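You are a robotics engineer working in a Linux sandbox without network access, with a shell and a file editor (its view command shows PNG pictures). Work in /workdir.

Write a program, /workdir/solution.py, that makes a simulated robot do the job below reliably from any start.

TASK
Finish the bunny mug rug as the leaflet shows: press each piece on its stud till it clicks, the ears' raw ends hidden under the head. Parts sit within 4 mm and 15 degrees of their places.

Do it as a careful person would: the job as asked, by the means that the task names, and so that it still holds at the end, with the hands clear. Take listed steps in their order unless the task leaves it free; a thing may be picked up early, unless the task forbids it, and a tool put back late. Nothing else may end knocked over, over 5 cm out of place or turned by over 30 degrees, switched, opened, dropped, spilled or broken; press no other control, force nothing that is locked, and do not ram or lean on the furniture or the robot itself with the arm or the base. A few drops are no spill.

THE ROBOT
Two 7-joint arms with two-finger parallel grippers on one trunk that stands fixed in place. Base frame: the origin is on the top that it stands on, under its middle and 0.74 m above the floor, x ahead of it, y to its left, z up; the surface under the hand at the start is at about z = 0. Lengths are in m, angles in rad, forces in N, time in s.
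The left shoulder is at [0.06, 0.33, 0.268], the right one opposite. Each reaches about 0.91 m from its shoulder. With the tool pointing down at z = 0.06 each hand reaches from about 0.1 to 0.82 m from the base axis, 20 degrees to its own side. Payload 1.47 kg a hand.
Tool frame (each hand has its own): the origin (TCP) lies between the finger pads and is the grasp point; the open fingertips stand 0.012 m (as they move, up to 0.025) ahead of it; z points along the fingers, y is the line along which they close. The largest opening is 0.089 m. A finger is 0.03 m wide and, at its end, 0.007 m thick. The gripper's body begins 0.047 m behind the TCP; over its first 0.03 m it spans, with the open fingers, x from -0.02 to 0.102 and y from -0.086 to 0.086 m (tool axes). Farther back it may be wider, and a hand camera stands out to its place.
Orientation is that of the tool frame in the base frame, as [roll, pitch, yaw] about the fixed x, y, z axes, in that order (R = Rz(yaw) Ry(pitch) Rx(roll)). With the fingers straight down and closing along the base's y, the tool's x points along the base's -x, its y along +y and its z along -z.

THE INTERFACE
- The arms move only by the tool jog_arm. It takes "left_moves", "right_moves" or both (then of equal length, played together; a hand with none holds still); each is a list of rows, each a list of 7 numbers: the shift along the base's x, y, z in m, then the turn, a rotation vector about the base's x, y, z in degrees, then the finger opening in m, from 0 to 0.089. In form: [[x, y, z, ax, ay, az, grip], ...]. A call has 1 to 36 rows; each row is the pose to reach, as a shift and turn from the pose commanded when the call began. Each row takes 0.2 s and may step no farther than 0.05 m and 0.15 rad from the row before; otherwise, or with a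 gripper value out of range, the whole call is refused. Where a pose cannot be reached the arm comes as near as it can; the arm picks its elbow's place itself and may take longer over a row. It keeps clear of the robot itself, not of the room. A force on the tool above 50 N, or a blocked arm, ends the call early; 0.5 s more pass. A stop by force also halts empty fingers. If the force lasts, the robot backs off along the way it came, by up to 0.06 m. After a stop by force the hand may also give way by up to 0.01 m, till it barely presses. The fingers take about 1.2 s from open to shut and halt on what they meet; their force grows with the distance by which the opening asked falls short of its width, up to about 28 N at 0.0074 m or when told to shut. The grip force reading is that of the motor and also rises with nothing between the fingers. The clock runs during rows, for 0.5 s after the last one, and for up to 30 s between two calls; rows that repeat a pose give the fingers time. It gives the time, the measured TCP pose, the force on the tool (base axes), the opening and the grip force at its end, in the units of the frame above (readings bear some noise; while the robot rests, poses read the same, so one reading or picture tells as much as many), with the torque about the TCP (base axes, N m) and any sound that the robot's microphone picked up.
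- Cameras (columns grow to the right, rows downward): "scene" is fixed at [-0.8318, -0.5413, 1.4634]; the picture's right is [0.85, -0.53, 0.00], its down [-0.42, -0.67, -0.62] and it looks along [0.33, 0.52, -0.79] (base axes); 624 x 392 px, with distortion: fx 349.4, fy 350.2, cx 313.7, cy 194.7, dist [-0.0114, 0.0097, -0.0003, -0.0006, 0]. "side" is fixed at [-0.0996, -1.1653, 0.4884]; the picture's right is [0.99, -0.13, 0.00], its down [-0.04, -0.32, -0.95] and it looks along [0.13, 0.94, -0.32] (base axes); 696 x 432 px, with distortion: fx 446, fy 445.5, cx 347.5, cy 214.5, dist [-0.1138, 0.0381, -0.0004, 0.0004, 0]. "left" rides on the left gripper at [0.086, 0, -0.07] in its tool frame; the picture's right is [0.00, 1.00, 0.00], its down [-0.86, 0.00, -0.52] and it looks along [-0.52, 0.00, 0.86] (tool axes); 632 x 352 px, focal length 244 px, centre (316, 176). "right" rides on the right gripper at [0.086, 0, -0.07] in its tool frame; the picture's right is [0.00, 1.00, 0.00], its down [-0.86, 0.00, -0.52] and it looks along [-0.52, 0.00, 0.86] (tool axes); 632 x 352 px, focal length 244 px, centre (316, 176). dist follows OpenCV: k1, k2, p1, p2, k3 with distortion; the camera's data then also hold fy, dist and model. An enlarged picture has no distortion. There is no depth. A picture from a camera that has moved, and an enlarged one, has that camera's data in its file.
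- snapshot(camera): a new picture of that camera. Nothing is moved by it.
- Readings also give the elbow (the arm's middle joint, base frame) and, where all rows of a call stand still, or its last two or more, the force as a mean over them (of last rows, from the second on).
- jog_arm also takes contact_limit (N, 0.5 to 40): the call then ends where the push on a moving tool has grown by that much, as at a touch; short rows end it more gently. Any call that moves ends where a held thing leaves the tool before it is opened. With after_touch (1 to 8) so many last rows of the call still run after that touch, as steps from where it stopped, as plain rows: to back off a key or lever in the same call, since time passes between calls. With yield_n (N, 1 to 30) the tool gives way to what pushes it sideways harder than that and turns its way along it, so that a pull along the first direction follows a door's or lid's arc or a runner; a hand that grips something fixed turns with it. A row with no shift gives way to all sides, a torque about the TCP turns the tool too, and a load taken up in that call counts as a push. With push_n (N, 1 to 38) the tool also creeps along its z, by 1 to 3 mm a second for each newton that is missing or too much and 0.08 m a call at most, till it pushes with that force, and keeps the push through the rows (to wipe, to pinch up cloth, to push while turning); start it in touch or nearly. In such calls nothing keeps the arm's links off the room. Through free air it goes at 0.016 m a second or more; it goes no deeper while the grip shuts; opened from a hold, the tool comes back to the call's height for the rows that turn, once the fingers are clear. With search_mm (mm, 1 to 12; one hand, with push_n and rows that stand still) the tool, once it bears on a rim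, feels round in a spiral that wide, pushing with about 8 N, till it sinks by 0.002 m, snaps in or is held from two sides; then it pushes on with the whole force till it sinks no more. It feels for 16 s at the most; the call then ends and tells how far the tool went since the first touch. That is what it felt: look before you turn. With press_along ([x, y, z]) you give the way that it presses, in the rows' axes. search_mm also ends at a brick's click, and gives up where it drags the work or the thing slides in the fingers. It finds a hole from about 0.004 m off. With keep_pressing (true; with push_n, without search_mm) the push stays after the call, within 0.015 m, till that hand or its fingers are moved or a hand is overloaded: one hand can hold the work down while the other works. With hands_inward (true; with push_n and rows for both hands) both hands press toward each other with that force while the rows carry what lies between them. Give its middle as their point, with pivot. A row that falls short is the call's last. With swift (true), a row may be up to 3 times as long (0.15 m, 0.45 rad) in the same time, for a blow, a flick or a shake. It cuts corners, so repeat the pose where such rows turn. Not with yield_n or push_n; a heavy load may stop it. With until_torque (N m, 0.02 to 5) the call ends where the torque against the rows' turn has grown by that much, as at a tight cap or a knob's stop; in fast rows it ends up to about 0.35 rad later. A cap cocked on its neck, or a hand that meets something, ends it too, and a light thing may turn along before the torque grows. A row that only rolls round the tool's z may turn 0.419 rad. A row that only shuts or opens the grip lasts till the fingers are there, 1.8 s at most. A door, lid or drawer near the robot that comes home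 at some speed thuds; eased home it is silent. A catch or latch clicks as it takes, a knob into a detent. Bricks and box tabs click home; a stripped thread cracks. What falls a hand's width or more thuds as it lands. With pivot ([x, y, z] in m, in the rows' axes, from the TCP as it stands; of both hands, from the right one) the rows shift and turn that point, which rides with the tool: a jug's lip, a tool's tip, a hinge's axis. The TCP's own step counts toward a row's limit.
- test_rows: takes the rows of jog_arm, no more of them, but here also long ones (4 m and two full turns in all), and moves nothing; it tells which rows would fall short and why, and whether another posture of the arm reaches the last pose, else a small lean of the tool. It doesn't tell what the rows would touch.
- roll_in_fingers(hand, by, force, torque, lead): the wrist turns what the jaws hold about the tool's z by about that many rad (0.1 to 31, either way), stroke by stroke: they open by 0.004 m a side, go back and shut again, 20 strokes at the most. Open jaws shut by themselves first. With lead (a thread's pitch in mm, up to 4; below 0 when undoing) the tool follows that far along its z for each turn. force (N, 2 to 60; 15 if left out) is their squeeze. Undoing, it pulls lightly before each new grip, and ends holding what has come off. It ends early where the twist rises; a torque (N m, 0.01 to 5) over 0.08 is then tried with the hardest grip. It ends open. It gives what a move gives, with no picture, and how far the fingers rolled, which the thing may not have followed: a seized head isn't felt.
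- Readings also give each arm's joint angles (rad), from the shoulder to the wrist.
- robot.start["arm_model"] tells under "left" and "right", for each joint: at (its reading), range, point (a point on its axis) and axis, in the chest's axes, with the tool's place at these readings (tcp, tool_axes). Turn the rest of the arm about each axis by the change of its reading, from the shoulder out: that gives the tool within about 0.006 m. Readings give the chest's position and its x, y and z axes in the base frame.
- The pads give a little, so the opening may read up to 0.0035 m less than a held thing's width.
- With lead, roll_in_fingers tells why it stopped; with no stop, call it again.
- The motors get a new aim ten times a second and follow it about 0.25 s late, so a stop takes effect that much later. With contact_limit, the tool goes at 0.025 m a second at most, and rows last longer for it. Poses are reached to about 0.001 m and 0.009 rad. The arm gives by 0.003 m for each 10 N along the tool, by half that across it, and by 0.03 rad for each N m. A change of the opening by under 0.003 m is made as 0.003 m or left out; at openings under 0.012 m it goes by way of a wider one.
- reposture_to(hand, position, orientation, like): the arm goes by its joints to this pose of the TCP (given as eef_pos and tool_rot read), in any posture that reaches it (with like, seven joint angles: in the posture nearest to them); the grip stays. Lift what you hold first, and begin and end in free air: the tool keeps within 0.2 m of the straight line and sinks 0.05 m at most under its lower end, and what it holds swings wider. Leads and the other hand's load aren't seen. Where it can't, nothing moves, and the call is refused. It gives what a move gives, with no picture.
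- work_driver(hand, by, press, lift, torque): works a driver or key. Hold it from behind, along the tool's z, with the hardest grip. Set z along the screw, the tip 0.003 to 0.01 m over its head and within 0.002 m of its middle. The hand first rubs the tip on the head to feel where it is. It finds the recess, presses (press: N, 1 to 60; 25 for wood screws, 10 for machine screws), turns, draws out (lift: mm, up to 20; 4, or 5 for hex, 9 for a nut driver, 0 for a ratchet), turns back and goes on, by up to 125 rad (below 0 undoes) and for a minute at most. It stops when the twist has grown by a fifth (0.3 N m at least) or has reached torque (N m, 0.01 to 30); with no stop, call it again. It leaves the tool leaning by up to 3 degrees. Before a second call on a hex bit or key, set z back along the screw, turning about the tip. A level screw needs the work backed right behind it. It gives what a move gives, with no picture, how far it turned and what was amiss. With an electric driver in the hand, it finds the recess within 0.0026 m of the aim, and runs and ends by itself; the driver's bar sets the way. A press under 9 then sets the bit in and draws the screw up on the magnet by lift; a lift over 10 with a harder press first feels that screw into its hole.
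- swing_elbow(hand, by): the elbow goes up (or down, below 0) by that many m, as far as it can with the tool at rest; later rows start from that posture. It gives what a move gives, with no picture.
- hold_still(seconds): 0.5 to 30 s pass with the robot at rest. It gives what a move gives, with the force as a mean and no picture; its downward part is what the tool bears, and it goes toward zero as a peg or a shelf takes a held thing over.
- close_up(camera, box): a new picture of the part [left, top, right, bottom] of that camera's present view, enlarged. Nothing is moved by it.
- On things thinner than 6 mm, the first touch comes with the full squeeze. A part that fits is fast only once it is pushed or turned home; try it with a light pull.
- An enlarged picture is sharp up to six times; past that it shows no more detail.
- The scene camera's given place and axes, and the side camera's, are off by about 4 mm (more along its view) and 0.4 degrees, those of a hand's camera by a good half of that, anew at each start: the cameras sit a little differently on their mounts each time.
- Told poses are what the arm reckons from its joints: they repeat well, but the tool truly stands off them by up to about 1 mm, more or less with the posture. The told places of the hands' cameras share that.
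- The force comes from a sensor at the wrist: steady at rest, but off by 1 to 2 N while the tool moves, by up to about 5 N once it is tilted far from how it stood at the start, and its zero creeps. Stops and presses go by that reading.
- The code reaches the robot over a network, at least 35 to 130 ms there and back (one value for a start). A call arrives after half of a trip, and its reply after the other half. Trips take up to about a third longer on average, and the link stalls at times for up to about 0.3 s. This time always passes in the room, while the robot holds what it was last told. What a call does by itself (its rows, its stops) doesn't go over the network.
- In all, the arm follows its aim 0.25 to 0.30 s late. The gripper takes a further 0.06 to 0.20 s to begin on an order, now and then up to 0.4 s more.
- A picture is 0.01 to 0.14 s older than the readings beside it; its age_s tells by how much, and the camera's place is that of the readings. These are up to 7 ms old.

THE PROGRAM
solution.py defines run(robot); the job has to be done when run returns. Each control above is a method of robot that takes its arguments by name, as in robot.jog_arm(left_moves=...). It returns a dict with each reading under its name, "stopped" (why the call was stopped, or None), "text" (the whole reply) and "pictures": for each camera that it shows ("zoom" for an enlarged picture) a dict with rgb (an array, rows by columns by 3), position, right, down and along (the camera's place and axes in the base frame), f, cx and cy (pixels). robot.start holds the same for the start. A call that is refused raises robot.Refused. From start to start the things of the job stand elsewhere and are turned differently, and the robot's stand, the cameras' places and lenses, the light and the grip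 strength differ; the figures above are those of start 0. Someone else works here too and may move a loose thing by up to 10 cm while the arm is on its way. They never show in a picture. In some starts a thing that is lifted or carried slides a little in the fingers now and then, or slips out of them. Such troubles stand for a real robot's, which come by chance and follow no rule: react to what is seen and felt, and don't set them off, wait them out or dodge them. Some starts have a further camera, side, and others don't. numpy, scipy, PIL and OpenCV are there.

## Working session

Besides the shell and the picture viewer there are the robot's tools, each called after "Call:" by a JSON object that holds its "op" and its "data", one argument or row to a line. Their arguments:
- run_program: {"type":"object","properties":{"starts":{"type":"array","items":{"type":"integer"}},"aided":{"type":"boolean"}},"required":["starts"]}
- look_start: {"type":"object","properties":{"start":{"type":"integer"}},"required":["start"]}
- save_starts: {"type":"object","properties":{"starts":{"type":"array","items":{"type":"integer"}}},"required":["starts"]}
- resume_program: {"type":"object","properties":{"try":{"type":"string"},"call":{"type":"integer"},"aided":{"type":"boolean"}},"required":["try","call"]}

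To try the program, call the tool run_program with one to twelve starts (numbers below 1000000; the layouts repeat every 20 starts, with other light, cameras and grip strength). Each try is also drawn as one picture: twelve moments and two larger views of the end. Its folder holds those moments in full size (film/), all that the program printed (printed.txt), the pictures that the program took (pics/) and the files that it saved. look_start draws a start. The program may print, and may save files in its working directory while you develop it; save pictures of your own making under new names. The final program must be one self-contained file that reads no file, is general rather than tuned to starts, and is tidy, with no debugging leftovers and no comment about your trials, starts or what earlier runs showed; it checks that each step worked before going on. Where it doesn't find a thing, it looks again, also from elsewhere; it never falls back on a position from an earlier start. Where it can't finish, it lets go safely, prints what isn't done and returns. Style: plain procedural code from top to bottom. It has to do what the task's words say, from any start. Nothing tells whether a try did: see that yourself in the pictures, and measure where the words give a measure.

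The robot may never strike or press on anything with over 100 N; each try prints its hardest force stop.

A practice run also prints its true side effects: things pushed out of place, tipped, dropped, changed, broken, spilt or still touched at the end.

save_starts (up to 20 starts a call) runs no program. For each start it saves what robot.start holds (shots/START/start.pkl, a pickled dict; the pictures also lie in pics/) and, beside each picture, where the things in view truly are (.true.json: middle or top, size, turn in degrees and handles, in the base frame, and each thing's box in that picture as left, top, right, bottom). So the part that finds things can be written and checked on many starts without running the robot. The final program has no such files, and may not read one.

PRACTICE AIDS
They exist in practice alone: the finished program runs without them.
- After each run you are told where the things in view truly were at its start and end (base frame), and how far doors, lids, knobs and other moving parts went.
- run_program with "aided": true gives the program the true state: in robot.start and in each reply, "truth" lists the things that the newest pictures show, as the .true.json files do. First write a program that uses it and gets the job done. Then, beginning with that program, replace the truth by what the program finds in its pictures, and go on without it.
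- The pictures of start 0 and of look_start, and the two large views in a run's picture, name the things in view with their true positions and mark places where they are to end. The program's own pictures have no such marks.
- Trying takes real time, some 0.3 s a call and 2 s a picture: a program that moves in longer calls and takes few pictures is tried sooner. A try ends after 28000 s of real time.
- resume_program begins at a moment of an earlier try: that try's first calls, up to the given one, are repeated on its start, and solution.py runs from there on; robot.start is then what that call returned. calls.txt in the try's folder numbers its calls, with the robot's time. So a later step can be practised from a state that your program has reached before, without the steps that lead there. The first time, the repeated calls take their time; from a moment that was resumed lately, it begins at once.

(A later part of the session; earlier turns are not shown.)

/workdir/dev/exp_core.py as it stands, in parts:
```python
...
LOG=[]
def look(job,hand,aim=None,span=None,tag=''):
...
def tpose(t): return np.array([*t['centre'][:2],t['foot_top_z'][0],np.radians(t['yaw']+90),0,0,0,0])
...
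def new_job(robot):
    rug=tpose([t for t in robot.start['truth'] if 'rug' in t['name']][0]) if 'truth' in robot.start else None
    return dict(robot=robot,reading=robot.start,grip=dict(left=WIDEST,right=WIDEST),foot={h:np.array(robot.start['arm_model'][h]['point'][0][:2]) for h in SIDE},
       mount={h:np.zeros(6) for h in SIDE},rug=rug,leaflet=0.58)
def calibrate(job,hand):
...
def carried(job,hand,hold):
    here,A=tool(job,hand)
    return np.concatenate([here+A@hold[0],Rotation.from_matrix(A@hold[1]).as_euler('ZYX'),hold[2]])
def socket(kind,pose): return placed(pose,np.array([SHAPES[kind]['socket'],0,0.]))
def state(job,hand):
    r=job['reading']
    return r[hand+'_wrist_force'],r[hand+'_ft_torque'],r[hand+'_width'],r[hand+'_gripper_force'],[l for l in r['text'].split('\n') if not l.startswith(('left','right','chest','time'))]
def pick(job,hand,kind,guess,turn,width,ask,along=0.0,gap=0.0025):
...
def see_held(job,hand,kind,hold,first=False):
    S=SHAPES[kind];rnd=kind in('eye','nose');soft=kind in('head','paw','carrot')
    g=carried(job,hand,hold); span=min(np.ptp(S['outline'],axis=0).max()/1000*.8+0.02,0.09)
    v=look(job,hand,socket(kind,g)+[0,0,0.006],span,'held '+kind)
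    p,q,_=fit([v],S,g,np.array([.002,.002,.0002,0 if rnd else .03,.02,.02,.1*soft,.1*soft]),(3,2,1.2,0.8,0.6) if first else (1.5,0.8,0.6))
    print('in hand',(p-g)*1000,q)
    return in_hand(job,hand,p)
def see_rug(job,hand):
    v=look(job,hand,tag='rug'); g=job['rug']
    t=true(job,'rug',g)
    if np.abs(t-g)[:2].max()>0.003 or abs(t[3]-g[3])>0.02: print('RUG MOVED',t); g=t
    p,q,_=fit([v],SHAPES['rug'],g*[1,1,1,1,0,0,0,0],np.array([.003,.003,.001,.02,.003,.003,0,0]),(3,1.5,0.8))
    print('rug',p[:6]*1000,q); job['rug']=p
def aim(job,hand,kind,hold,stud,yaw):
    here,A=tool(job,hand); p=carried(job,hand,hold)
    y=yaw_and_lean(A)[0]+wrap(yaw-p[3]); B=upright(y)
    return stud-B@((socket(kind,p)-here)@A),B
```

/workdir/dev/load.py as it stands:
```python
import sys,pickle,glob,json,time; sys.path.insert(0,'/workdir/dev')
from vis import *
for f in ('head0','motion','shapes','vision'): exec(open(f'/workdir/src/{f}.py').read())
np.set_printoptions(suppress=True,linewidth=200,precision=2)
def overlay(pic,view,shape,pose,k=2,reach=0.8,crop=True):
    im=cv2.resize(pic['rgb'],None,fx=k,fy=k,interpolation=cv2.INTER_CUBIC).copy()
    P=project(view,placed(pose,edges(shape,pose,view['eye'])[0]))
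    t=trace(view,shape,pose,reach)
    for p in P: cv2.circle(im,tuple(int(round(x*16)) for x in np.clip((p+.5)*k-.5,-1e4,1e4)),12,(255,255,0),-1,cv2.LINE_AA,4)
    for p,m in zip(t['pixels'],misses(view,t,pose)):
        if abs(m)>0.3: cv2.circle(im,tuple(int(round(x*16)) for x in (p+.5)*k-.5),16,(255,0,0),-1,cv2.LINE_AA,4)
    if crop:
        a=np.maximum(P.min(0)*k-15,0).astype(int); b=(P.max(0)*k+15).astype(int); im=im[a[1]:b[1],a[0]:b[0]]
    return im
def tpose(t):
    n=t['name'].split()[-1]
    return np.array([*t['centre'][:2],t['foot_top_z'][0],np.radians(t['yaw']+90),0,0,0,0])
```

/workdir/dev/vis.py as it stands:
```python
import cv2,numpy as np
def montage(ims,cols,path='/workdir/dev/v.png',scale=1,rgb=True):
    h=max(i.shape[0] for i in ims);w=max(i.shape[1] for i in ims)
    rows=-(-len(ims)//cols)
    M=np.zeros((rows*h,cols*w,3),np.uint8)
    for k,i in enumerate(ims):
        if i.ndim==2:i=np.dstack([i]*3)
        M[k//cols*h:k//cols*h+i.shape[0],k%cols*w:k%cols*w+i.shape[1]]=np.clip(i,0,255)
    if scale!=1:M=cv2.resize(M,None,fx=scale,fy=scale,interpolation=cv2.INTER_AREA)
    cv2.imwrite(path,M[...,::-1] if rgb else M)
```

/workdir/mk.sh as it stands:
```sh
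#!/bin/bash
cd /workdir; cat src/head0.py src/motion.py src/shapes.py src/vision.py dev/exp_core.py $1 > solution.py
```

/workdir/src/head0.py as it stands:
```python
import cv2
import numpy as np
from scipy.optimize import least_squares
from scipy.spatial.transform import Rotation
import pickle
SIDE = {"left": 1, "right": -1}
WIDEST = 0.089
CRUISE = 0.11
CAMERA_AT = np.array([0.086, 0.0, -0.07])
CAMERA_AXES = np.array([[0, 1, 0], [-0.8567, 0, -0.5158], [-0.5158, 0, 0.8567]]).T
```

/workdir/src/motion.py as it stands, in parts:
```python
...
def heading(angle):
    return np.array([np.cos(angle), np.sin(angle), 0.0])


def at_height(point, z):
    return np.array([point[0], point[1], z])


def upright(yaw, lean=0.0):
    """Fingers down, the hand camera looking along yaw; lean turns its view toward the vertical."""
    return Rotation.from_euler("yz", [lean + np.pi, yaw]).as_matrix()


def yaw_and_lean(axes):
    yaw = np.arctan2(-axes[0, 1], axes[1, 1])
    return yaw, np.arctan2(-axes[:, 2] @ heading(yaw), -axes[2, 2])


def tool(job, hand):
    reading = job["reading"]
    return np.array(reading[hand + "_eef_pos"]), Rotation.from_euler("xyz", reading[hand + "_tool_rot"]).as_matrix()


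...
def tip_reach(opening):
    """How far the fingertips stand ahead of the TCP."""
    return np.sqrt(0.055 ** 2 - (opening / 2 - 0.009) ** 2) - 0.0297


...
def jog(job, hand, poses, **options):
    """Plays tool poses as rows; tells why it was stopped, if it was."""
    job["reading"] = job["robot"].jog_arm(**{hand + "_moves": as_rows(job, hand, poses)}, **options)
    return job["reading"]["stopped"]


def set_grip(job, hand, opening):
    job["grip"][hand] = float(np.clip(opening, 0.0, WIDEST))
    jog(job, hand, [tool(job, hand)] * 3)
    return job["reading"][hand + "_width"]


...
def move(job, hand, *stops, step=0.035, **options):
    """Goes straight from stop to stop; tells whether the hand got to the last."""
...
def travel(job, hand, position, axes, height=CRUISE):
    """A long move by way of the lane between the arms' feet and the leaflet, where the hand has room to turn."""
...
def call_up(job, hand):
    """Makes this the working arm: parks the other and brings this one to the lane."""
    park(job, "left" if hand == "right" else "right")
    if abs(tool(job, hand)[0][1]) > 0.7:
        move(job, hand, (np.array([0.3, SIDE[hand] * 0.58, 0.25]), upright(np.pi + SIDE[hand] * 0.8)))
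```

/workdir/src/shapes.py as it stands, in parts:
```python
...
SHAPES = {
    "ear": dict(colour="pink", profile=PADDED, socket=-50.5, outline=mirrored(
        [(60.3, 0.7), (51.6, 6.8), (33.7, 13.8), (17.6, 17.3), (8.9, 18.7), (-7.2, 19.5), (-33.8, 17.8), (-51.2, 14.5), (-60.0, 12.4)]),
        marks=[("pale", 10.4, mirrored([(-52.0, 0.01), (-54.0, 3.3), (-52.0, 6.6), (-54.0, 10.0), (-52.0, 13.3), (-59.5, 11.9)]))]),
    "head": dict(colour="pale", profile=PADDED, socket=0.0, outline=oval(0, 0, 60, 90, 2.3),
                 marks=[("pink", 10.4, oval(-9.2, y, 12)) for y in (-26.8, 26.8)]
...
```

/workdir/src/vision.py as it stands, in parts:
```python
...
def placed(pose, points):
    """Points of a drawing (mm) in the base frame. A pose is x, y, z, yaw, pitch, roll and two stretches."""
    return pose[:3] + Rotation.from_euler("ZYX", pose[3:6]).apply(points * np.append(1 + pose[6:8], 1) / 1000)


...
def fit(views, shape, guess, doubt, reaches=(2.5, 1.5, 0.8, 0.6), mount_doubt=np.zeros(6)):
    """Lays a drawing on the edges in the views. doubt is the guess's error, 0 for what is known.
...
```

Call:
{"op": "run_program", "data": {
  "starts": [0],
  "aided": true
}}

```text
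start 0: the program ran to its end; ended at 84 s after 64 calls; force stops 0; side effects: none; picture: runs/015_start0/film.png
truly, at the start (base frame, m): padded floral ear middle [0.347, 0.319, 0.008], turned 81.0 degrees; padded floral ear middle [0.25, -0.36, 0.008], turned -135.0 degrees; felt paw middle [0.237, 0.078, 0.008], turned -52.0 degrees; felt paw middle [0.244, -0.227, 0.008], turned -134.0 degrees; dotted bow middle [0.306, 0.221, 0.008], turned 98.0 degrees; felt carrot middle [0.454, -0.411, 0.008], turned 101.0 degrees; felt bunny head middle [0.205, 0.17, 0.01], turned 79.0 degrees; button eye middle [0.503, -0.267, 0.008], turned 88.0 degrees; button eye middle [0.199, -0.085, 0.008], turned 29.0 degrees; button nose middle [0.517, -0.371, 0.008], turned -160.0 degrees; bunny mug rug middle [0.387, -0.03, 0.014], turned -90.0 degrees; leaflet middle [0.677, -0.03, 0.133], turned -90.0 degrees; teal class mat middle [0.382, -0.03, 0.002], turned -90.0 degrees
truly, at the end (base frame, m): padded floral ear middle [0.347, 0.319, 0.008], turned 81.0 degrees; padded floral ear middle [0.25, -0.36, 0.008], turned -135.0 degrees; felt paw middle [0.237, 0.078, 0.008], turned -52.0 degrees; felt paw middle [0.244, -0.227, 0.008], turned -134.0 degrees; dotted bow middle [0.311, 0.033, 0.015], turned 90.0 degrees; felt carrot middle [0.454, -0.411, 0.008], turned 101.0 degrees; felt bunny head middle [0.205, 0.17, 0.01], turned 79.0 degrees; button eye middle [0.503, -0.267, 0.008], turned 88.0 degrees; button eye middle [0.199, -0.085, 0.008], turned 29.0 degrees; button nose middle [0.517, -0.371, 0.008], turned -160.0 degrees; bunny mug rug middle [0.387, -0.029, 0.014], turned -90.0 degrees; teal class mat middle [0.382, -0.03, 0.002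], turned -90.0 degrees; leaflet middle [0.677, -0.03, 0.133], turned -90.0 degrees
8  -1.86   0.3   -0.59] [0.78 0.79 0.81 1.   0.96 0.   1.   0.92 1.   0.92]
in hand [-0.13  0.14 -0.11  1.51 39.01  0.22  0.    0.  ] [0.99 0.73]
rug [386.77 -29.58   2.98  -0.05   0.55  -2.07] [0.74 0.74 0.95 1.   1.   0.   1.   0.92 0.92 0.92]
in hand [-0.45 -0.13 -0.01  1.68 18.92 -0.33  0.    0.  ] [0.98 0.76]
[0.827, 0.23, 0.131, 2.353, -0.052, 0.559, 1.004]
0 [ 0.19 -0.97  7.41] [0.0, -0.2, 0.1] [0.04, 0.0, 0.0] 0.0477 27.7 []
1 [-0.36  0.17  6.11] [-0.1, -0.2, 0.0] [0.03, -0.01, 0.0] 0.0477 27.8 []
2 [-0.31  0.64  4.91] [0.1, -0.2, -0.2] [0.03, 0.01, 0.01] 0.0477 27.7 []
3 [ 0.49 -0.27  3.91] [0.1, -0.2, -0.1] [0.04, 0.02, 0.0] 0.0477 27.3 []
4 [-0.56 -0.02  2.7 ] [0.1, 0.0, 0.1] [0.0, 0.01, 0.01] 0.0477 27.9 []
5 [ 0.09 -0.17  1.81] [0.0, 0.0, 0.0] [0.01, 0.02, 0.0] 0.0477 27.7 []
6 [ 0.49 -0.07  0.71] [-0.1, 0.0, 0.3] [0.02, 0.0, 0.0] 0.0477 27.6 []
7 [-0.23  0.63  0.91] [0.6, -0.8, 2.9] [0.04, -0.01, -0.01] 0.0477 27.5 []
8 [-0.1   0.78  0.8 ] [0.2, -0.7, 4.3] [0.06, 0.05, 0.0] 0.0477 28.1 []
9 [0.17 0.68 0.8 ] [-1.0, -0.7, 6.3] [0.06, 0.09, 0.0] 0.0477 27.9 []
10 [0.44 0.61 0.7 ] [-0.7, 0.2, 7.6] [0.08, 0.07, 0.0] 0.0477 27.5 []
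11 [0.29 0.35 0.51] [-0.6, 0.7, 8.8] [0.1, 0.02, 0.01] 0.0477 28.3 []
12 [0.35 0.35 0.51] [-0.1, -0.7, 11.0] [0.08, 0.02, 0.01] 0.0477 27.9 []
13 [0.34 0.31 0.4 ] [0.2, 0.1, 12.3] [0.04, 0.03, 0.0] 0.0477 28.1 []
14 [0.33 0.39 0.41] [-0.3, -1.1, 14.7] [0.01, -0.01, 0.0] 0.0477 28.3 []
15 [0.33 0.48 0.31] [-0.4, -0.3, 16.0] [0.06, -0.07, -0.01] 0.0477 27.5 []
16 [0.33 0.54 0.31] [-0.3, -0.1, 16.0] [0.0, -0.02, 0.0] 0.0477 27.8 []
17 [0.33 0.43 0.2 ] [0.1, 0.7, 17.0] [0.06, 0.01, 0.0] 0.0477 27.2 []
18 [ 0.39  0.05 -0.59] [-0.5, -0.1, 17.8] [0.1, -0.05, -0.02] 0.0477 28.3 ['heard: snap']
19 [ 0.39  0.05 -0.59] [-0.9, -0.6, 19.5] [0.12, -0.01, -0.25] 0.0477 28.2 []
20 [ 0.49  0.15 -0.59] [0.0, -2.3, 21.5] [0.12, 0.04, -0.19] 0.0477 27.8 []
21 [ 0.44  0.28 -0.59] [0.3, -1.2, 22.8] [0.03, 0.05, -0.18] 0.0477 28.0 []
22 [ 0.44  0.38 -0.69] [0.1, -2.2, 25.2] [0.03, 0.11, -0.16] 0.0477 27.9 []
23 [ 0.44  0.48 -0.69] [0.4, -1.2, 26.4] [-0.05, 0.1, -0.16] 0.0477 28.0 []
24 [ 0.44  0.58 -0.69] [-0.3, -2.3, 28.8] [-0.05, 0.1, -0.16] 0.0477 28.0 []
rug [387.47 -29.     2.74   0.76  -1.05  -3.26] [0.86 0.62 0.93 1.   1.   0.   0.88 0.92 0.17 1.  ]
in hand [ 0.18 -0.01 -0.01  0.1  15.6   0.57  0.    0.  ] [0.98 0.76]
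[-0.01  0.04 -0.28]
rug [387.15 -28.92   3.03   0.54  -0.08  -0.55] [0.94 0.79 0.98 1.   1.   0.   1.   0.92 0.12 0.83]
```

```bash
cd /workdir; cat runs/015_start0/printed.txt | cut -c1-200 | head -24
```

```text
cal [387.09 -29.66   2.86  -0.27] [0.8  0.82 0.93 0.86 0.89 0.82 0.79 0.85 0.88 0.73] [-1.5  -2.76  0.14 -0.14  1.2   0.06]
pre True [ 0.79  0.69 -0.11  4.08 -1.    1.66] [0.83 1.  ]
at [-0.72 -0.09 -1.26  0.95  2.12  1.58] [0.83 0.99]
at alone [ 0.81  0.14  0.52 -0.07  1.04  0.97] [0.72 0.96]
held ([0.0, -0.3, -0.2], [0.05, 0.0, 0.0], 0.0477, 27.8, [])
in hand [ 0.17  1.05 -0.12  1.48 28.89  3.26  0.    0.  ] [0.68 0.84]
rug [386.84 -29.47   2.78  -1.86   0.3   -0.59] [0.78 0.79 0.81 1.   0.96 0.   1.   0.92 1.   0.92]
in hand [-0.13  0.14 -0.11  1.51 39.01  0.22  0.    0.  ] [0.99 0.73]
rug [386.77 -29.58   2.98  -0.05   0.55  -2.07] [0.74 0.74 0.95 1.   1.   0.   1.   0.92 0.92 0.92]
in hand [-0.45 -0.13 -0.01  1.68 18.92 -0.33  0.    0.  ] [0.98 0.76]
[0.827, 0.23, 0.131, 2.353, -0.052, 0.559, 1.004]
0 [ 0.19 -0.97  7.41] [0.0, -0.2, 0.1] [0.04, 0.0, 0.0] 0.0477 27.7 []
1 [-0.36  0.17  6.11] [-0.1, -0.2, 0.0] [0.03, -0.01, 0.0] 0.0477 27.8 []
2 [-0.31  0.64  4.91] [0.1, -0.2, -0.2] [0.03, 0.01, 0.01] 0.0477 27.7 []
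3 [ 0.49 -0.27  3.91] [0.1, -0.2, -0.1] [0.04, 0.02, 0.0] 0.0477 27.3 []
4 [-0.56 -0.02  2.7 ] [0.1, 0.0, 0.1] [0.0, 0.01, 0.01] 0.0477 27.9 []
5 [ 0.09 -0.17  1.81] [0.0, 0.0, 0.0] [0.01, 0.02, 0.0] 0.0477 27.7 []
6 [ 0.49 -0.07  0.71] [-0.1, 0.0, 0.3] [0.02, 0.0, 0.0] 0.0477 27.6 []
7 [-0.23  0.63  0.91] [0.6, -0.8, 2.9] [0.04, -0.01, -0.01] 0.0477 27.5 []
8 [-0.1   0.78  0.8 ] [0.2, -0.7, 4.3] [0.06, 0.05, 0.0] 0.0477 28.1 []
9 [0.17 0.68 0.8 ] [-1.0, -0.7, 6.3] [0.06, 0.09, 0.0] 0.0477 27.9 []
10 [0.44 0.61 0.7 ] [-0.7, 0.2, 7.6] [0.08, 0.07, 0.0] 0.0477 27.5 []
11 [0.29 0.35 0.51] [-0.6, 0.7, 8.8] [0.1, 0.02, 0.01] 0.0477 28.3 []
12 [0.35 0.35 0.51] [-0.1, -0.7, 11.0] [0.08, 0.02, 0.01] 0.0477 27.9 []
```

```bash
cd /workdir; cat > dev/exp_press2.py <<'E'
def top_press(job,H,kind,stud,yaw,opening=0.0,n=14):
    set_grip(job,H,opening)
    A=upright(yaw); P=stud+[0,0,0.0104+tip_reach(opening)]
    move(job,H,(P+[0,0,0.006],A))
    r=move(job,H,(P+[0,0,-0.002],A),step=0.002,contact_limit=3);print('touch',(tool(job,H)[0]-P)*1000,*state(job,H))
    r=jog(job,H,[tool(job,H)]*20,push_n=24);print('push',r,(tool(job,H)[0]-P)*1000,*state(job,H),job['reading']['time_s'])
    move(job,H,(P+[0,0,0.03],A))
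def run(robot):
    job=new_job(robot);H='right'
    call_up(job,H);calibrate(job,H)
    g=tpose(dict(centre=[0.306,0.221],foot_top_z=[0.003],yaw=98))
    hold=pick(job,H,'bow',g,0,0.048,0.036)
    hold=see_held(job,H,'bow',hold,True)
    stud=lambda:placed(job['rug'],np.array([-75.6,61.9,6.1]))
    P,A=aim(job,H,'bow',hold,stud(),job['rug'][3]+np.pi)
    travel(job,H,P+[0,0,0.01],A,0.08)
    for off in ((1,0),(-1,0),(0,1),(0,-1),(1.7,0),(-1.7,0),(0,1.7),(0,-1.7),(2.5,0),(0,-2.5),(-3.3,0),(0,0)):
        old=job['rug']
        v=look(job,H,tag='rug');job['rug'],q,_=fit([v],SHAPES['rug'],old*[1,1,1,1,0,0,0,0],np.array([.003,.003,.001,.02,.003,.003,0,0]),(5,3,1.5,0.8))
        P,A=aim(job,H,'bow',hold,stud(),job['rug'][3]+np.pi); P=P+np.array([*off,0])/1000
        move(job,H,(P+[0,0,0.008],A))
        a=(socket('bow',carried(job,H,hold))-stud())*1000
        move(job,H,(P+[0,0,-0.002],A),step=0.002,contact_limit=4)
        print('rugshift',(job['rug']-old)[:2]*1000,'\n',off,a,(socket('bow',carried(job,H,hold))-stud())*1000,*state(job,H)[:2],state(job,H)[-1][1:])
        if off!=(0,0): move(job,H,(P+[0,0,0.01],A))
    see_held(job,H,'bow',hold)
    set_grip(job,H,0.056);move(job,H,(P+[0,0,0.03],A));look(job,H,stud(),0.06,'set bow')
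    top_press(job,H,'bow',stud(),yaw_and_lean(A)[0]);look(job,H,stud(),0.06,'done bow');see_rug(job,H)
    pickle.dump(LOG,open('data.pkl','wb'))
E
./mk.sh dev/exp_press2.py
```

```text
(no output)
```

Call:
{"op": "run_program", "data": {
  "starts": [0],
  "aided": true
}}

```text
start 0: the program ran to its end; ended at 111 s after 86 calls; force stops 0; side effects: none; picture: runs/016_start0/film.png
truly, at the start (base frame, m): padded floral ear middle [0.347, 0.319, 0.008], turned 81.0 degrees; padded floral ear middle [0.25, -0.36, 0.008], turned -135.0 degrees; felt paw middle [0.237, 0.078, 0.008], turned -52.0 degrees; felt paw middle [0.244, -0.227, 0.008], turned -134.0 degrees; dotted bow middle [0.306, 0.221, 0.008], turned 98.0 degrees; felt carrot middle [0.454, -0.411, 0.008], turned 101.0 degrees; felt bunny head middle [0.205, 0.17, 0.01], turned 79.0 degrees; button eye middle [0.503, -0.267, 0.008], turned 88.0 degrees; button eye middle [0.199, -0.085, 0.008], turned 29.0 degrees; button nose middle [0.517, -0.371, 0.008], turned -160.0 degrees; bunny mug rug middle [0.387, -0.03, 0.014], turned -90.0 degrees; leaflet middle [0.677, -0.03, 0.133], turned -90.0 degrees; teal class mat middle [0.382, -0.03, 0.002], turned -90.0 degrees
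truly, at the end (base frame, m): padded floral ear middle [0.347, 0.319, 0.008], turned 81.0 degrees; padded floral ear middle [0.25, -0.36, 0.008], turned -135.0 degrees; felt paw middle [0.237, 0.078, 0.008], turned -52.0 degrees; felt paw middle [0.244, -0.227, 0.008], turned -134.0 degrees; dotted bow middle [0.316, 0.032, 0.015], turned 90.0 degrees; felt carrot middle [0.454, -0.411, 0.008], turned 101.0 degrees; felt bunny head middle [0.205, 0.17, 0.01], turned 79.0 degrees; button eye middle [0.503, -0.267, 0.008], turned 88.0 degrees; button eye middle [0.199, -0.085, 0.008], turned 29.0 degrees; button nose middle [0.517, -0.371, 0.008], turned -160.0 degrees; teal class mat middle [0.382, -0.03, 0.002], turned -90.0 degrees; bunny mug rug middle [0.392, -0.031, 0.014], turned -90.0 degrees; leaflet middle [0.677, -0.03, 0.133], turned -90.0 degrees
cal [387.1  -29.76   3.53  -6.42] [0.83 0.86 0.95 0.82 0.92 0.77 0.78 0.96 0.95 0.83] [-1.24 -2.68 -0.53 -0.52 -0.58  5.23]
pre True [ 0.69  0.66  0.15 -2.13 -1.13  2.04] [0.87 1.  ]
at [-0.75 -0.04 -1.31  1.74  2.9   1.25] [0.85 0.92]
at alone [1.28 0.2  0.77 0.28 0.62 1.55] [0.72 0.93]
held ([0.3, 0.0, 0.1], [0.01, 0.04, -0.01], 0.0477, 27.7, [])
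in hand [ 0.09  0.31 -0.06 -5.1  26.15  3.07  0.    0.  ] [0.83 0.82]
rugshift [-0.28 -0.01] 
 (1, 0) [ 0.98 -0.27  8.01] [ 1.11 -0.15  0.41] [0.0, -0.1, 0.8] [0.04, 0.04, 0.01] []
rugshift [ 1.37 -0.33] 
 (-1, 0) [-1.    0.36  8.57] [-1.22  0.42  0.66] [0.0, -0.4, 0.9] [0.04, 0.0, 0.0] []
rugshift [-0.8   0.62] 
 (0, 1) [0.1  0.7  7.88] [0.2  0.9  0.58] [0.1, -0.3, 0.4] [0.04, 0.0, 0.0] []
rugshift [0.49 0.7 ] 
 (0, -1) [-0.57 -0.29  7.67] [ 0.63 -0.59  0.17] [0.0, -0.2, 1.0] [0.0, 0.03, 0.01] []
rugshift [ 1.11 -0.88] 
 (1.7, 0) [2.14 0.27 7.61] [ 1.14 -0.03  1.91] [-0.1, -0.2, 0.1] [0.03, -0.02, 0.0] []
rugshift [1.54 0.37] 
 (-1.7, 0) [-1.56 -0.95  8.07] [-1.37  0.44  0.27] [-0.2, -0.4, 0.9] [0.05, -0.01, 0.01] []
rugshift [-1.26  0.58] 
 (0, 1.7) [-0.22  2.13  7.75] [0.63 1.72 0.04] [-0.1, -0.4, 0.4] [0.04, -0.01, 0.01] []
rugshift [0.55 1.18] 
 (0, -1.7) [-0.46 -0.85  8.06] [ 0.22 -1.34  0.25] [0.3, -0.2, 0.7] [0.05, 0.03, 0.0] []
rugshift [ 0.42 -1.74] 
 (2.5, 0) [ 2.41 -0.25  7.8 ] [1.83 0.2  3.01] [0.4, 0.1, 0.7] [0.01, 0.05, 0.0] []
rugshift [ 0.   -0.23] 
 (0, -2.5) [-0.46 -2.21  8.2 ] [ 0.04 -1.96  0.31] [-0.1, 0.0, 0.8] [0.02, 0.01, 0.01] []
rugshift [ 0.76 -1.49] 
 (-3.3, 0) [-2.82  0.79  7.64] [-3.22  0.79  3.14] [-0.1, -0.7, 0.8] [0.06, -0.02, 0.0] []
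rugshift [0.12 0.09] 
 (0, 0) [0.42 0.5  7.69] [-0.11  0.35  0.48] [0.1, -0.2, 1.0] [0.04, 0.02, 0.01] []
in hand [-0.16  0.3  -0.04  1.93 34.19 -0.49  0.    0.  ] [0.94 0.73]
touch [0.36 0.5  1.65] [-0.1, -0.3, 0.9] [0.02, 0.01, 0.0] 0.0 22.3 ["stopped in row 5 (right hand): the force on the tool changed by as much as was asked; the commanded pose now lies on the row's line, as far along as the tool got"]
push None [2.66 3.5  0.15] [-5.0, -5.7, 24.4] [-0.14, 0.05, -0.07] 0.0 21.7 ['heard: snap'] 109.7
rug [391.66 -30.5    3.59 -14.17   0.67  -2.34] [0.94 0.78 0.93 1.   1.   0.   1.   0.96 0.12 0.75]
```

```bash
cd /workdir; cat runs/016_start0/printed.txt | cut -c1-250 | sed -n 7,20p
```

```text
rugshift [-0.28 -0.01] 
 (1, 0) [ 0.98 -0.27  8.01] [ 1.11 -0.15  0.41] [0.0, -0.1, 0.8] [0.04, 0.04, 0.01] []
rugshift [ 1.37 -0.33] 
 (-1, 0) [-1.    0.36  8.57] [-1.22  0.42  0.66] [0.0, -0.4, 0.9] [0.04, 0.0, 0.0] []
rugshift [-0.8   0.62] 
 (0, 1) [0.1  0.7  7.88] [0.2  0.9  0.58] [0.1, -0.3, 0.4] [0.04, 0.0, 0.0] []
rugshift [0.49 0.7 ] 
 (0, -1) [-0.57 -0.29  7.67] [ 0.63 -0.59  0.17] [0.0, -0.2, 1.0] [0.0, 0.03, 0.01] []
rugshift [ 1.11 -0.88] 
 (1.7, 0) [2.14 0.27 7.61] [ 1.14 -0.03  1.91] [-0.1, -0.2, 0.1] [0.03, -0.02, 0.0] []
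rugshift [1.54 0.37] 
 (-1.7, 0) [-1.56 -0.95  8.07] [-1.37  0.44  0.27] [-0.2, -0.4, 0.9] [0.05, -0.01, 0.01] []
rugshift [-1.26  0.58] 
 (0, 1.7) [-0.22  2.13  7.75] [0.63 1.72 0.04] [-0.1, -0.4, 0.4] [0.04, -0.01, 0.01] []
```

```bash
cd /workdir; cat > dev/exp_full.py <<'E'
def heard(job): return 'heard' in job['reading']['text']
def press(job,H,P,A,limit=32):
    for i in range(9):
        here,_=tool(job,H)
        jog(job,H,[(at_height(P,here[2]-0.0012),A),(at_height(P,here[2]-0.0025),A),(at_height(P,here[2]-0.0025),A)])
        print('   ',(tool(job,H)[0]-P)*1000,*state(job,H))
        if heard(job): return True
        if job['reading'][H+'_wrist_force'][2]>limit: break
    return False
def top_press(job,H,stud,yaw,opening=0.0):
    set_grip(job,H,opening)
    A=upright(yaw); P=stud+[0,0,0.0104+tip_reach(opening)]
    move(job,H,(P+[0,0,0.02],A),(P+[0,0,0.008],A))
    move(job,H,(P+[0,0,-0.002],A),step=0.002,contact_limit=3);print('touch top',(tool(job,H)[0]-P)*1000,*state(job,H)[:2])
    ok=press(job,H,P,A)
    move(job,H,(P+[0,0,0.04],A));return ok
def see_head(job,H):
    g=job['head'];v=look(job,H,g[:3]+[0,0,0.01],0.1,'onhead')
    p,q,_=fit([v],SHAPES['head'],g*[1,1,1,1,0,0,0,0],np.array([.003,.003,.001,.05,.02,.02,0,0]),(3,1.5,0.8,0.6))
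    print('head',p[:6]*1000,q);job['head']=p
def do(job,H,kind,xy,deg,turn,width,ask,stud_at,along=0.0,gap=0.0025,hold_press=True,final=None,z=0.003):
    print('=====',kind)
    g=tpose(dict(centre=xy,foot_top_z=[z],yaw=deg))
    hold=pick(job,H,kind,g,turn,width,ask,along,gap)
    hold=see_held(job,H,kind,hold,True)
    base='head' if kind in('eye','nose') else 'rug'
    stud=lambda:placed(job[base],np.array(stud_at))
    yaw=lambda:job['rug'][3]+(final or 0)
    P,A=aim(job,H,kind,hold,stud(),yaw())
    travel(job,H,P+[0,0,0.03],A,0.085)
    for h in (0.015,0.008):
        see_rug(job,H) if base=='rug' else see_head(job,H)
        hold=see_held(job,H,kind,hold)
        P,A=aim(job,H,kind,hold,stud(),yaw())
        move(job,H,(P+[0,0,h],A))
    move(job,H,(P+[0,0,-0.002],A),step=0.002,contact_limit=3)
    print('touch',(socket(kind,carried(job,H,hold))-stud())*1000,*state(job,H)[:3])
    see_held(job,H,kind,hold)
    ok=hold_press and press(job,H,P,A)
    if hold_press: move(job,H,(P,A))
    set_grip(job,H,width+0.004);move(job,H,(P+[0,0,0.04],A))
    look(job,H,stud(),0.13 if kind=='ear' else 0.09,'set '+kind)
    if not ok:
        y=yaw_and_lean(A)[0]
        ok=top_press(job,H,stud()+heading(job['rug'][3])*dict(bow=-0.004,ear=0.003).get(kind,0),y,0.05 if kind=='head' else 0.0)
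        look(job,H,stud(),0.13 if kind=='ear' else 0.09,'done '+kind)
    print('RESULT',kind,ok)
    if kind=='head': job['head']=np.append(stud(),job['rug'][3:])
    pickle.dump(LOG,open('data.pkl','wb'))
def run(robot):
    job=new_job(robot);H='right';pi=np.pi
    call_up(job,H);calibrate(job,H)
    do(job,H,'ear',[0.347,0.319],81,0,0.036,0.024,(4.1,82.8,6.1),2.5)
    do(job,H,'ear',[0.25,-0.36],-135,0,0.032,0.02,(4.1,41,6.1),91.5,hold_press=False)
    do(job,H,'head',[0.205,0.17],79,pi/2,0.06,0.034,(-27.8,61.9,16.4))
    do(job,H,'nose',[0.517,-0.371],90,0,0.016,0.005,(-7.2,0,10.4),-7,final=pi)
E
./mk.sh dev/exp_full.py
```

```text
(no output)
```

Call:
{"op": "run_program", "data": {
  "starts": [0],
  "aided": true
}}

```text
start 0: the program ran to its end; ended at 194 s after 154 calls; force stops 0; side effects: none; picture: runs/017_start0/film.png
truly, at the start (base frame, m): padded floral ear middle [0.347, 0.319, 0.008], turned 81.0 degrees; padded floral ear middle [0.25, -0.36, 0.008], turned -135.0 degrees; felt paw middle [0.237, 0.078, 0.008], turned -52.0 degrees; felt paw middle [0.244, -0.227, 0.008], turned -134.0 degrees; dotted bow middle [0.306, 0.221, 0.008], turned 98.0 degrees; felt carrot middle [0.454, -0.411, 0.008], turned 101.0 degrees; felt bunny head middle [0.205, 0.17, 0.01], turned 79.0 degrees; button eye middle [0.503, -0.267, 0.008], turned 88.0 degrees; button eye middle [0.199, -0.085, 0.008], turned 29.0 degrees; button nose middle [0.517, -0.371, 0.008], turned -160.0 degrees; bunny mug rug middle [0.387, -0.03, 0.014], turned -90.0 degrees; leaflet middle [0.677, -0.03, 0.133], turned -90.0 degrees; teal class mat middle [0.382, -0.03, 0.002], turned -90.0 degrees
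truly, at the end (base frame, m): padded floral ear middle [0.433, 0.04, 0.017], turned -88.0 degrees; padded floral ear middle [0.423, -0.005, 0.015], turned -89.0 degrees; felt paw middle [0.237, 0.078, 0.008], turned -52.0 degrees; felt paw middle [0.244, -0.227, 0.008], turned -134.0 degrees; dotted bow middle [0.306, 0.221, 0.008], turned 98.0 degrees; felt carrot middle [0.454, -0.411, 0.008], turned 101.0 degrees; felt bunny head middle [0.342, 0.016, 0.028], turned -90.0 degrees; button eye middle [0.503, -0.267, 0.008], turned 88.0 degrees; button eye middle [0.199, -0.085, 0.008], turned 29.0 degrees; button nose middle [0.335, 0.016, 0.036], turned -160.0 degrees; bunny mug rug middle [0.37, -0.046, 0.014], turned -90.0 degrees; teal class mat middle [0.382, -0.03, 0.002], turned -90.0 degrees; leaflet middle [0.677, -0.03, 0.133], turned -90.0 degrees
 0.01] 0.0 21.5 []
    [0.71 0.36 0.42] [-2.1, -3.1, 18.3] [-0.13, 0.12, 0.01] 0.0 22.5 ['heard: snap']
RESULT ear True
===== head
pre True [ 0.17  0.68 -0.88 -1.4   0.91 -8.29] [0.72 1.   0.77 0.92 0.92 0.96]
at [ 0.04 -0.6  -0.89 -1.37  2.02  0.  ] [0.89 0.98 0.37 0.74 0.88 0.96]
at alone [-0.06 -0.1  -0.01 -2.22 -0.37 -0.34] [0.82 1.   0.23 0.72 0.84 0.96]
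held ([-0.1, 0.2, 0.2], [0.0, -0.02, 0.0], 0.0407, 20.2, [])
in hand [-1.27 -0.29  0.01  0.68  1.73  3.01 -3.36 15.21] [0.2  0.46 0.58 0.24 0.32 0.36]
rug [372.34 -45.59   2.98   7.65   1.69  -1.76] [0.7  0.66 0.1  0.12 0.17 0.92 0.08 0.92 0.79 0.17]
in hand [  0.27   0.39   0.     7.14   4.    -8.92  -1.15 -23.15] [0.3  0.38 0.31 0.16 0.28 0.48]
rug [372.3  -45.6    2.84   7.14   0.97  -2.27] [0.7  0.71 0.02 0.12 0.12 0.96 0.08 0.96 0.96 0.08]
in hand [ 0.25 -0.13 -0.    0.7   1.48 -0.88  7.66 -0.1 ] [0.3  0.42 0.38 0.12 0.24 0.4 ]
touch [0.84 0.53 2.22] [0.1, -0.2, 0.5] [0.05, -0.01, 0.01] 0.0407
in hand [-0.05  0.29  0.    1.23 -1.04 -3.27 11.02  5.17] [0.28 0.42 0.31 0.08 0.28 0.4 ]
    [0.05 0.37 2.12] [0.8, 0.4, 3.1] [0.02, -0.01, 0.0] 0.0407 20.0 []
    [-0.05  0.37  1.72] [0.1, -0.4, 7.9] [0.05, 0.0, 0.0] 0.0411 20.9 []
    [0.15 0.67 1.62] [-1.8, -2.4, 14.1] [-0.06, 0.03, 0.0] 0.0411 21.1 []
    [0.25 0.87 1.42] [-2.0, -2.6, 17.6] [-0.07, 0.02, 0.01] 0.0411 20.7 []
    [0.45 0.87 1.32] [-2.4, -3.1, 20.9] [-0.04, 0.0, 0.02] 0.0414 21.6 []
    [0.55 0.97 0.02] [-3.4, -3.3, 25.0] [-0.08, 0.03, 0.0] 0.0414 22.2 []
    [ 0.65  1.17 -1.18] [-2.0, -0.5, 25.0] [0.09, 0.16, 0.05] 0.0414 21.9 ['heard: snap']
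RESULT head True
===== nose
pre True [-0.2   0.61 -0.04  0.   -0.1   0.07] [0.94]
at [-0.46  0.02 -0.69  0.    0.63 -0.03] [0.97]
at alone [-0.31  0.03 -0.31  0.    0.41  0.04] [1.]
held ([0.1, -0.1, -0.1], [0.02, 0.01, 0.0], 0.0155, 21.3, [])
in hand [ 0.71  0.66 -0.05  0.    6.58 -0.16  0.    0.  ] [0.92]
head [342.44  16.03  18.79  -3.33 -20.52   3.62] [0.83 0.5  0.65 0.8  0.88 1.  ]
in hand [-0.14  0.18 -0.04  0.    7.39  0.    0.    0.  ] [0.9]
head [341.94  15.87  18.65  -3.87  -7.97   5.41] [0.73 0.5  0.81 0.88 1.   0.92]
in hand [-0.03 -0.26 -0.04  0.    6.25 -0.31  0.    0.  ] [0.87]
touch [0.4  0.54 2.78] [-0.4, 0.2, 0.7] [-0.03, -0.02, 0.0] 0.0155
in hand [-0.1   0.06 -0.03  0.    6.21 -0.27  0.    0.  ] [0.92]
    [0.2  0.14 2.63] [0.2, 0.1, 3.4] [-0.04, 0.05, 0.01] 0.0155 23.6 []
    [ 0.7  -0.06  1.53] [-0.2, -2.4, 8.5] [-0.04, 0.06, 0.03] 0.0155 23.7 ['heard: snap']
RESULT nose True
```

```bash
cd /workdir; cat runs/017_start0/printed.txt | cut -c1-170 | head -78
```

```text
cal [387.   -29.67   3.04   2.35] [0.82 0.82 0.86 0.79 0.86 0.8  0.75 0.86 0.86 0.66] [-1.56 -2.85 -0.02 -0.31  2.   -2.65]
===== ear
pre False [ 1.46  0.67  0.83  6.08 -6.47  1.16] [0.99 0.02]
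at [-0.16  0.04 -0.24  0.88 -2.84  1.74] [0.9  0.11]
at alone [-0.16  0.11 -1.39 -1.42 18.75  0.59] [1.   0.21]
held ([0.0, -0.2, -0.1], [0.02, 0.0, 0.01], 0.0352, 27.6, [])
in hand [-0.15  1.39 -0.15 -0.12  6.86 -7.68  0.    0.  ] [0.83 0.36]
rug [387.   -29.19   2.95   2.38   0.59  -1.57] [0.73 0.64 0.83 0.92 0.83 0.92 1.   1.   1.   0.54]
in hand [ 0.4  -1.21  0.    4.99 -5.36  4.52  0.    0.  ] [0.37 0.41]
rug [387.06 -29.27   2.99   2.04   0.57  -2.16] [0.69 0.55 0.86 0.88 1.   0.79 1.   1.   1.   0.5 ]
in hand [-0.26  0.01  0.01 11.13  4.99  3.39  0.    0.  ] [0.42 0.29]
touch [-0.17  0.55  5.89] [0.0, -0.5, 0.5] [0.05, 0.01, 0.01] 0.0344
in hand [-0.95  0.19  0.02  6.48 10.28  4.11  0.    0.  ] [0.49 0.34]
    [0.52 0.59 5.49] [-1.1, -0.9, 4.3] [-0.02, 0.09, 0.0] 0.0344 25.6 []
    [0.92 0.39 4.79] [-0.5, -0.4, 7.1] [0.03, -0.02, 0.0] 0.0344 25.5 []
    [0.92 0.59 4.59] [0.5, -0.4, 9.1] [-0.02, -0.06, 0.01] 0.0344 26.3 []
    [0.92 0.79 4.49] [-0.7, -1.0, 14.0] [-0.1, -0.14, -0.02] 0.0344 25.2 []
    [1.12 0.89 4.49] [0.2, -1.7, 17.1] [-0.1, -0.24, 0.0] 0.0344 25.8 []
    [1.12 0.99 4.59] [0.1, -0.7, 21.3] [-0.13, -0.26, -0.01] 0.0344 25.9 []
    [1.22 0.99 4.59] [-0.2, -1.0, 24.6] [-0.15, -0.38, 0.02] 0.0344 25.1 []
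    [1.22 1.29 4.49] [0.9, -0.7, 28.1] [-0.14, -0.44, 0.02] 0.0344 25.2 []
    [1.02 0.89 4.49] [1.5, 0.8, 30.3] [-0.12, -0.46, 0.04] 0.0344 26.0 []
touch top [-0.59  0.54  4.13] [0.6, 0.0, 1.0] [0.06, 0.01, 0.0]
    [0.01 1.04 3.83] [-1.1, 1.0, 5.1] [0.05, 0.08, -0.01] 0.0 22.7 []
    [1.11 0.74 3.63] [-1.0, 1.3, 7.7] [0.0, 0.13, -0.01] 0.0 22.8 []
    [1.41 0.84 3.63] [-0.9, 0.5, 11.1] [-0.02, 0.07, -0.02] 0.0 22.4 []
    [1.21 0.94 3.53] [0.8, 1.3, 13.5] [-0.05, 0.08, -0.03] 0.0 22.7 []
    [1.11 0.64 3.43] [1.0, 1.8, 17.8] [-0.03, 0.1, -0.03] 0.0 23.0 []
    [0.91 0.94 3.23] [1.0, 2.1, 20.3] [-0.03, 0.11, -0.03] 0.0 22.4 []
    [0.61 1.04 3.13] [0.1, 1.2, 25.6] [-0.04, 0.1, -0.04] 0.0 22.4 []
    [0.41 1.24 3.03] [-0.2, 1.1, 28.7] [-0.03, 0.11, -0.05] 0.0 22.8 []
    [0.61 1.44 2.93] [-1.0, 0.9, 33.2] [-0.08, 0.11, -0.05] 0.0 22.7 []
RESULT ear False
===== ear
pre True [ 0.4   0.31  0.66  8.99  8.31 -1.16] [0.98 0.69]
at [-0.08  0.   -0.71 -2.35 12.29 -1.74] [0.9  0.69]
at alone [ 0.55 -0.68 -0.98  3.15 -2.08 -0.48] [0.98 0.  ]
held ([-0.1, -0.2, -0.2], [0.03, -0.02, 0.0], 0.0303, 24.6, [])
in hand [-0.39  1.26 -0.29  9.01 -7.4   4.4   0.    0.  ] [0.96 0.  ]
RUG MOVED [ 0.37 -0.05  0.    0.    0.    0.    0.    0.  ]
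rug [371.23 -46.22   3.2    8.    -0.28  -2.6 ] [0.86 0.77 0.   0.   0.   0.92 0.   0.   0.   0.  ]
in hand [ 1.47 -0.49 -0.1  -1.46 -6.6  -1.09  0.    0.  ] [0.97 0.38]
rug [371.06 -46.43   2.88   9.15   1.43  -1.33] [0.81 0.81 0.   0.06 0.11 1.   0.   0.   0.   0.  ]
in hand [ 0.28  0.26 -0.11 -0.29  1.37  0.54  0.    0.  ] [0.99 0.94]
touch [0.92 0.47 1.04] [0.1, -0.4, 1.1] [0.05, 0.1, 0.0] 0.0303
in hand [-0.55 -0.1   0.15  1.25 10.77  2.92  0.    0.  ] [0.98 0.88]
touch top [ 0.81 -0.14  1.72] [-0.1, -0.1, 0.8] [0.01, 0.0, 0.01]
    [ 0.01 -0.14  1.72] [0.2, -0.9, 4.2] [0.03, -0.01, 0.0] 0.0 22.2 []
    [0.41 0.46 1.42] [-0.6, -2.9, 10.1] [-0.05, 0.07, 0.01] 0.0 21.7 []
    [0.41 0.56 1.32] [-1.1, -2.8, 13.9] [-0.06, 0.11, 0.01] 0.0 21.5 []
    [0.71 0.36 0.42] [-2.1, -3.1, 18.3] [-0.13, 0.12, 0.01] 0.0 22.5 ['heard: snap']
RESULT ear True
===== head
pre True [ 0.17  0.68 -0.88 -1.4   0.91 -8.29] [0.72 1.   0.77 0.92 0.92 0.96]
at [ 0.04 -0.6  -0.89 -1.37  2.02  0.  ] [0.89 0.98 0.37 0.74 0.88 0.96]
at alone [-0.06 -0.1  -0.01 -2.22 -0.37 -0.34] [0.82 1.   0.23 0.72 0.84 0.96]
held ([-0.1, 0.2, 0.2], [0.0, -0.02, 0.0], 0.0407, 20.2, [])
in hand [-1.27 -0.29  0.01  0.68  1.73  3.01 -3.36 15.21] [0.2  0.46 0.58 0.24 0.32 0.36]
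rug [372.34 -45.59   2.98   7.65   1.69  -1.76] [0.7  0.66 0.1  0.12 0.17 0.92 0.08 0.92 0.79 0.17]
in hand [  0.27   0.39   0.     7.14   4.    -8.92  -1.15 -23.15] [0.3  0.38 0.31 0.16 0.28 0.48]
rug [372.3  -45.6    2.84   7.14   0.97  -2.27] [0.7  0.71 0.02 0.12 0.12 0.96 0.08 0.96 0.96 0.08]
in hand [ 0.25 -0.13 -0.    0.7   1.48 -0.88  7.66 -0.1 ] [0.3  0.42 0.38 0.12 0.24 0.4 ]
touch [0.84 0.53 2.22] [0.1, -0.2, 0.5] [0.05, -0.01, 0.01] 0.0407
in hand [-0.05  0.29  0.    1.23 -1.04 -3.27 11.02  5.17] [0.28 0.42 0.31 0.08 0.28 0.4 ]
    [0.05 0.37 2.12] [0.8, 0.4, 3.1] [0.02, -0.01, 0.0] 0.0407 20.0 []
    [-0.05  0.37  1.72] [0.1, -0.4, 7.9] [0.05, 0.0, 0.0] 0.0411 20.9 []
    [0.15 0.67 1.62] [-1.8, -2.4, 14.1] [-0.06, 0.03, 0.0] 0.0411 21.1 []
    [0.25 0.87 1.42] [-2.0, -2.6, 17.6] [-0.07, 0.02, 0.01] 0.0411 20.7 []
    [0.45 0.87 1.32] [-2.4, -3.1, 20.9] [-0.04, 0.0, 0.02] 0.0414 21.6 []
    [0.55 0.97 0.02] [-3.4, -3.3, 25.0] [-0.08, 0.03, 0.0] 0.0414 22.2 []
    [ 0.65  1.17 -1.18] [-2.0, -0.5, 25.0] [0.09, 0.16, 0.05] 0.0414 21.9 ['heard: snap']
RESULT head True
===== nose
pre True [-0.2   0.61 -0.04  0.   -0.1   0.07] [0.94]
at [-0.46  0.02 -0.69  0.    0.63 -0.03] [0.97]
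at alone [-0.31  0.03 -0.31  0.    0.41  0.04] [1.]
held ([0.1, -0.1, -0.1], [0.02, 0.01, 0.0], 0.0155, 21.3, [])
in hand [ 0.71  0.66 -0.05  0.    6.58 -0.16  0.    0.  ] [0.92]
```

```bash
cd /workdir; python - <<'E'
exec(open('/workdir/dev/load.py').read())
D=pickle.load(open('runs/017_start0/data.pkl','rb'))
print([(i,d['tag']) for i,d in enumerate(D)])
montage([D[i]['pic']['rgb'] for i in (4,5,6,7,8,11,12,13,16,20,21,23)],3,scale=0.8)
for i in (6,8,10,11,12,13):
    print(i,D[i]['tool'][0]*1000,[(t['name'][-4:],t['centre'],t['yaw'],t['tilt']) for t in D[i]['truth'] if t['name'][-3:] in('ear','rug')])
E
```

```text
[(0, 'cal'), (1, 'cal'), (2, 'cal'), (3, 'cal'), (4, 'pre ear'), (5, 'at ear'), (6, 'held ear'), (7, 'rug'), (8, 'held ear'), (9, 'rug'), (10, 'held ear'), (11, 'held ear'), (12, 'set ear'), (13, 'done ear'), (14, 'pre ear'), (15, 'at ear'), (16, 'held ear'), (17, 'rug'), (18, 'held ear'), (19, 'rug'), (20, 'held ear'), (21, 'held ear'), (22, 'set ear'), (23, 'done ear'), (24, 'pre head'), (25, 'at head'), (26, 'held head'), (27, 'rug'), (28, 'held head'), (29, 'rug'), (30, 'held head'), (31, 'held head'), (32, 'set head'), (33, 'pre nose'), (34, 'at nose'), (35, 'held nose'), (36, 'onhead'), (37, 'held nose'), (38, 'onhead'), (39, 'held nose'), (40, 'held nose'), (41, 'set nose')]
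6 [395.1 311.3  55.1] [(' ear', [0.346, 0.318, 0.033], 82.0, 0), (' ear', [0.25, -0.36, 0.008], -135.0, 0), (' rug', [0.387, -0.03, 0.014], -90.0, 0)]
8 [393.3  54.3  66.2] [(' ear', [0.446, 0.054, 0.044], -90.0, 0), (' ear', [0.25, -0.36, 0.008], -135.0, 0), (' rug', [0.387, -0.03, 0.014], -90.0, 0)]
10 [393.1  55.5  51.9] [(' ear', [0.445, 0.056, 0.029], -90.0, 1), (' ear', [0.25, -0.36, 0.008], -135.0, 0), (' rug', [0.387, -0.03, 0.014], -90.0, 0)]
11 [392.8  57.1  42.3] [(' ear', [0.445, 0.056, 0.019], -91.0, 0), (' ear', [0.25, -0.36, 0.008], -135.0, 0), (' rug', [0.387, -0.03, 0.014], -90.0, 0)]
12 [384.2  49.8  58.1] [(' ear', [0.437, 0.049, 0.017], -87.0, 2), (' ear', [0.25, -0.36, 0.008], -135.0, 0), (' rug', [0.377, -0.036, 0.014], -90.0, 0)]
13 [387.   44.2  62.1] [(' ear', [0.431, 0.04, 0.017], -87.0, 2), (' ear', [0.25, -0.36, 0.008], -135.0, 0), (' rug', [0.371, -0.047, 0.014], -90.0, 0)]
```

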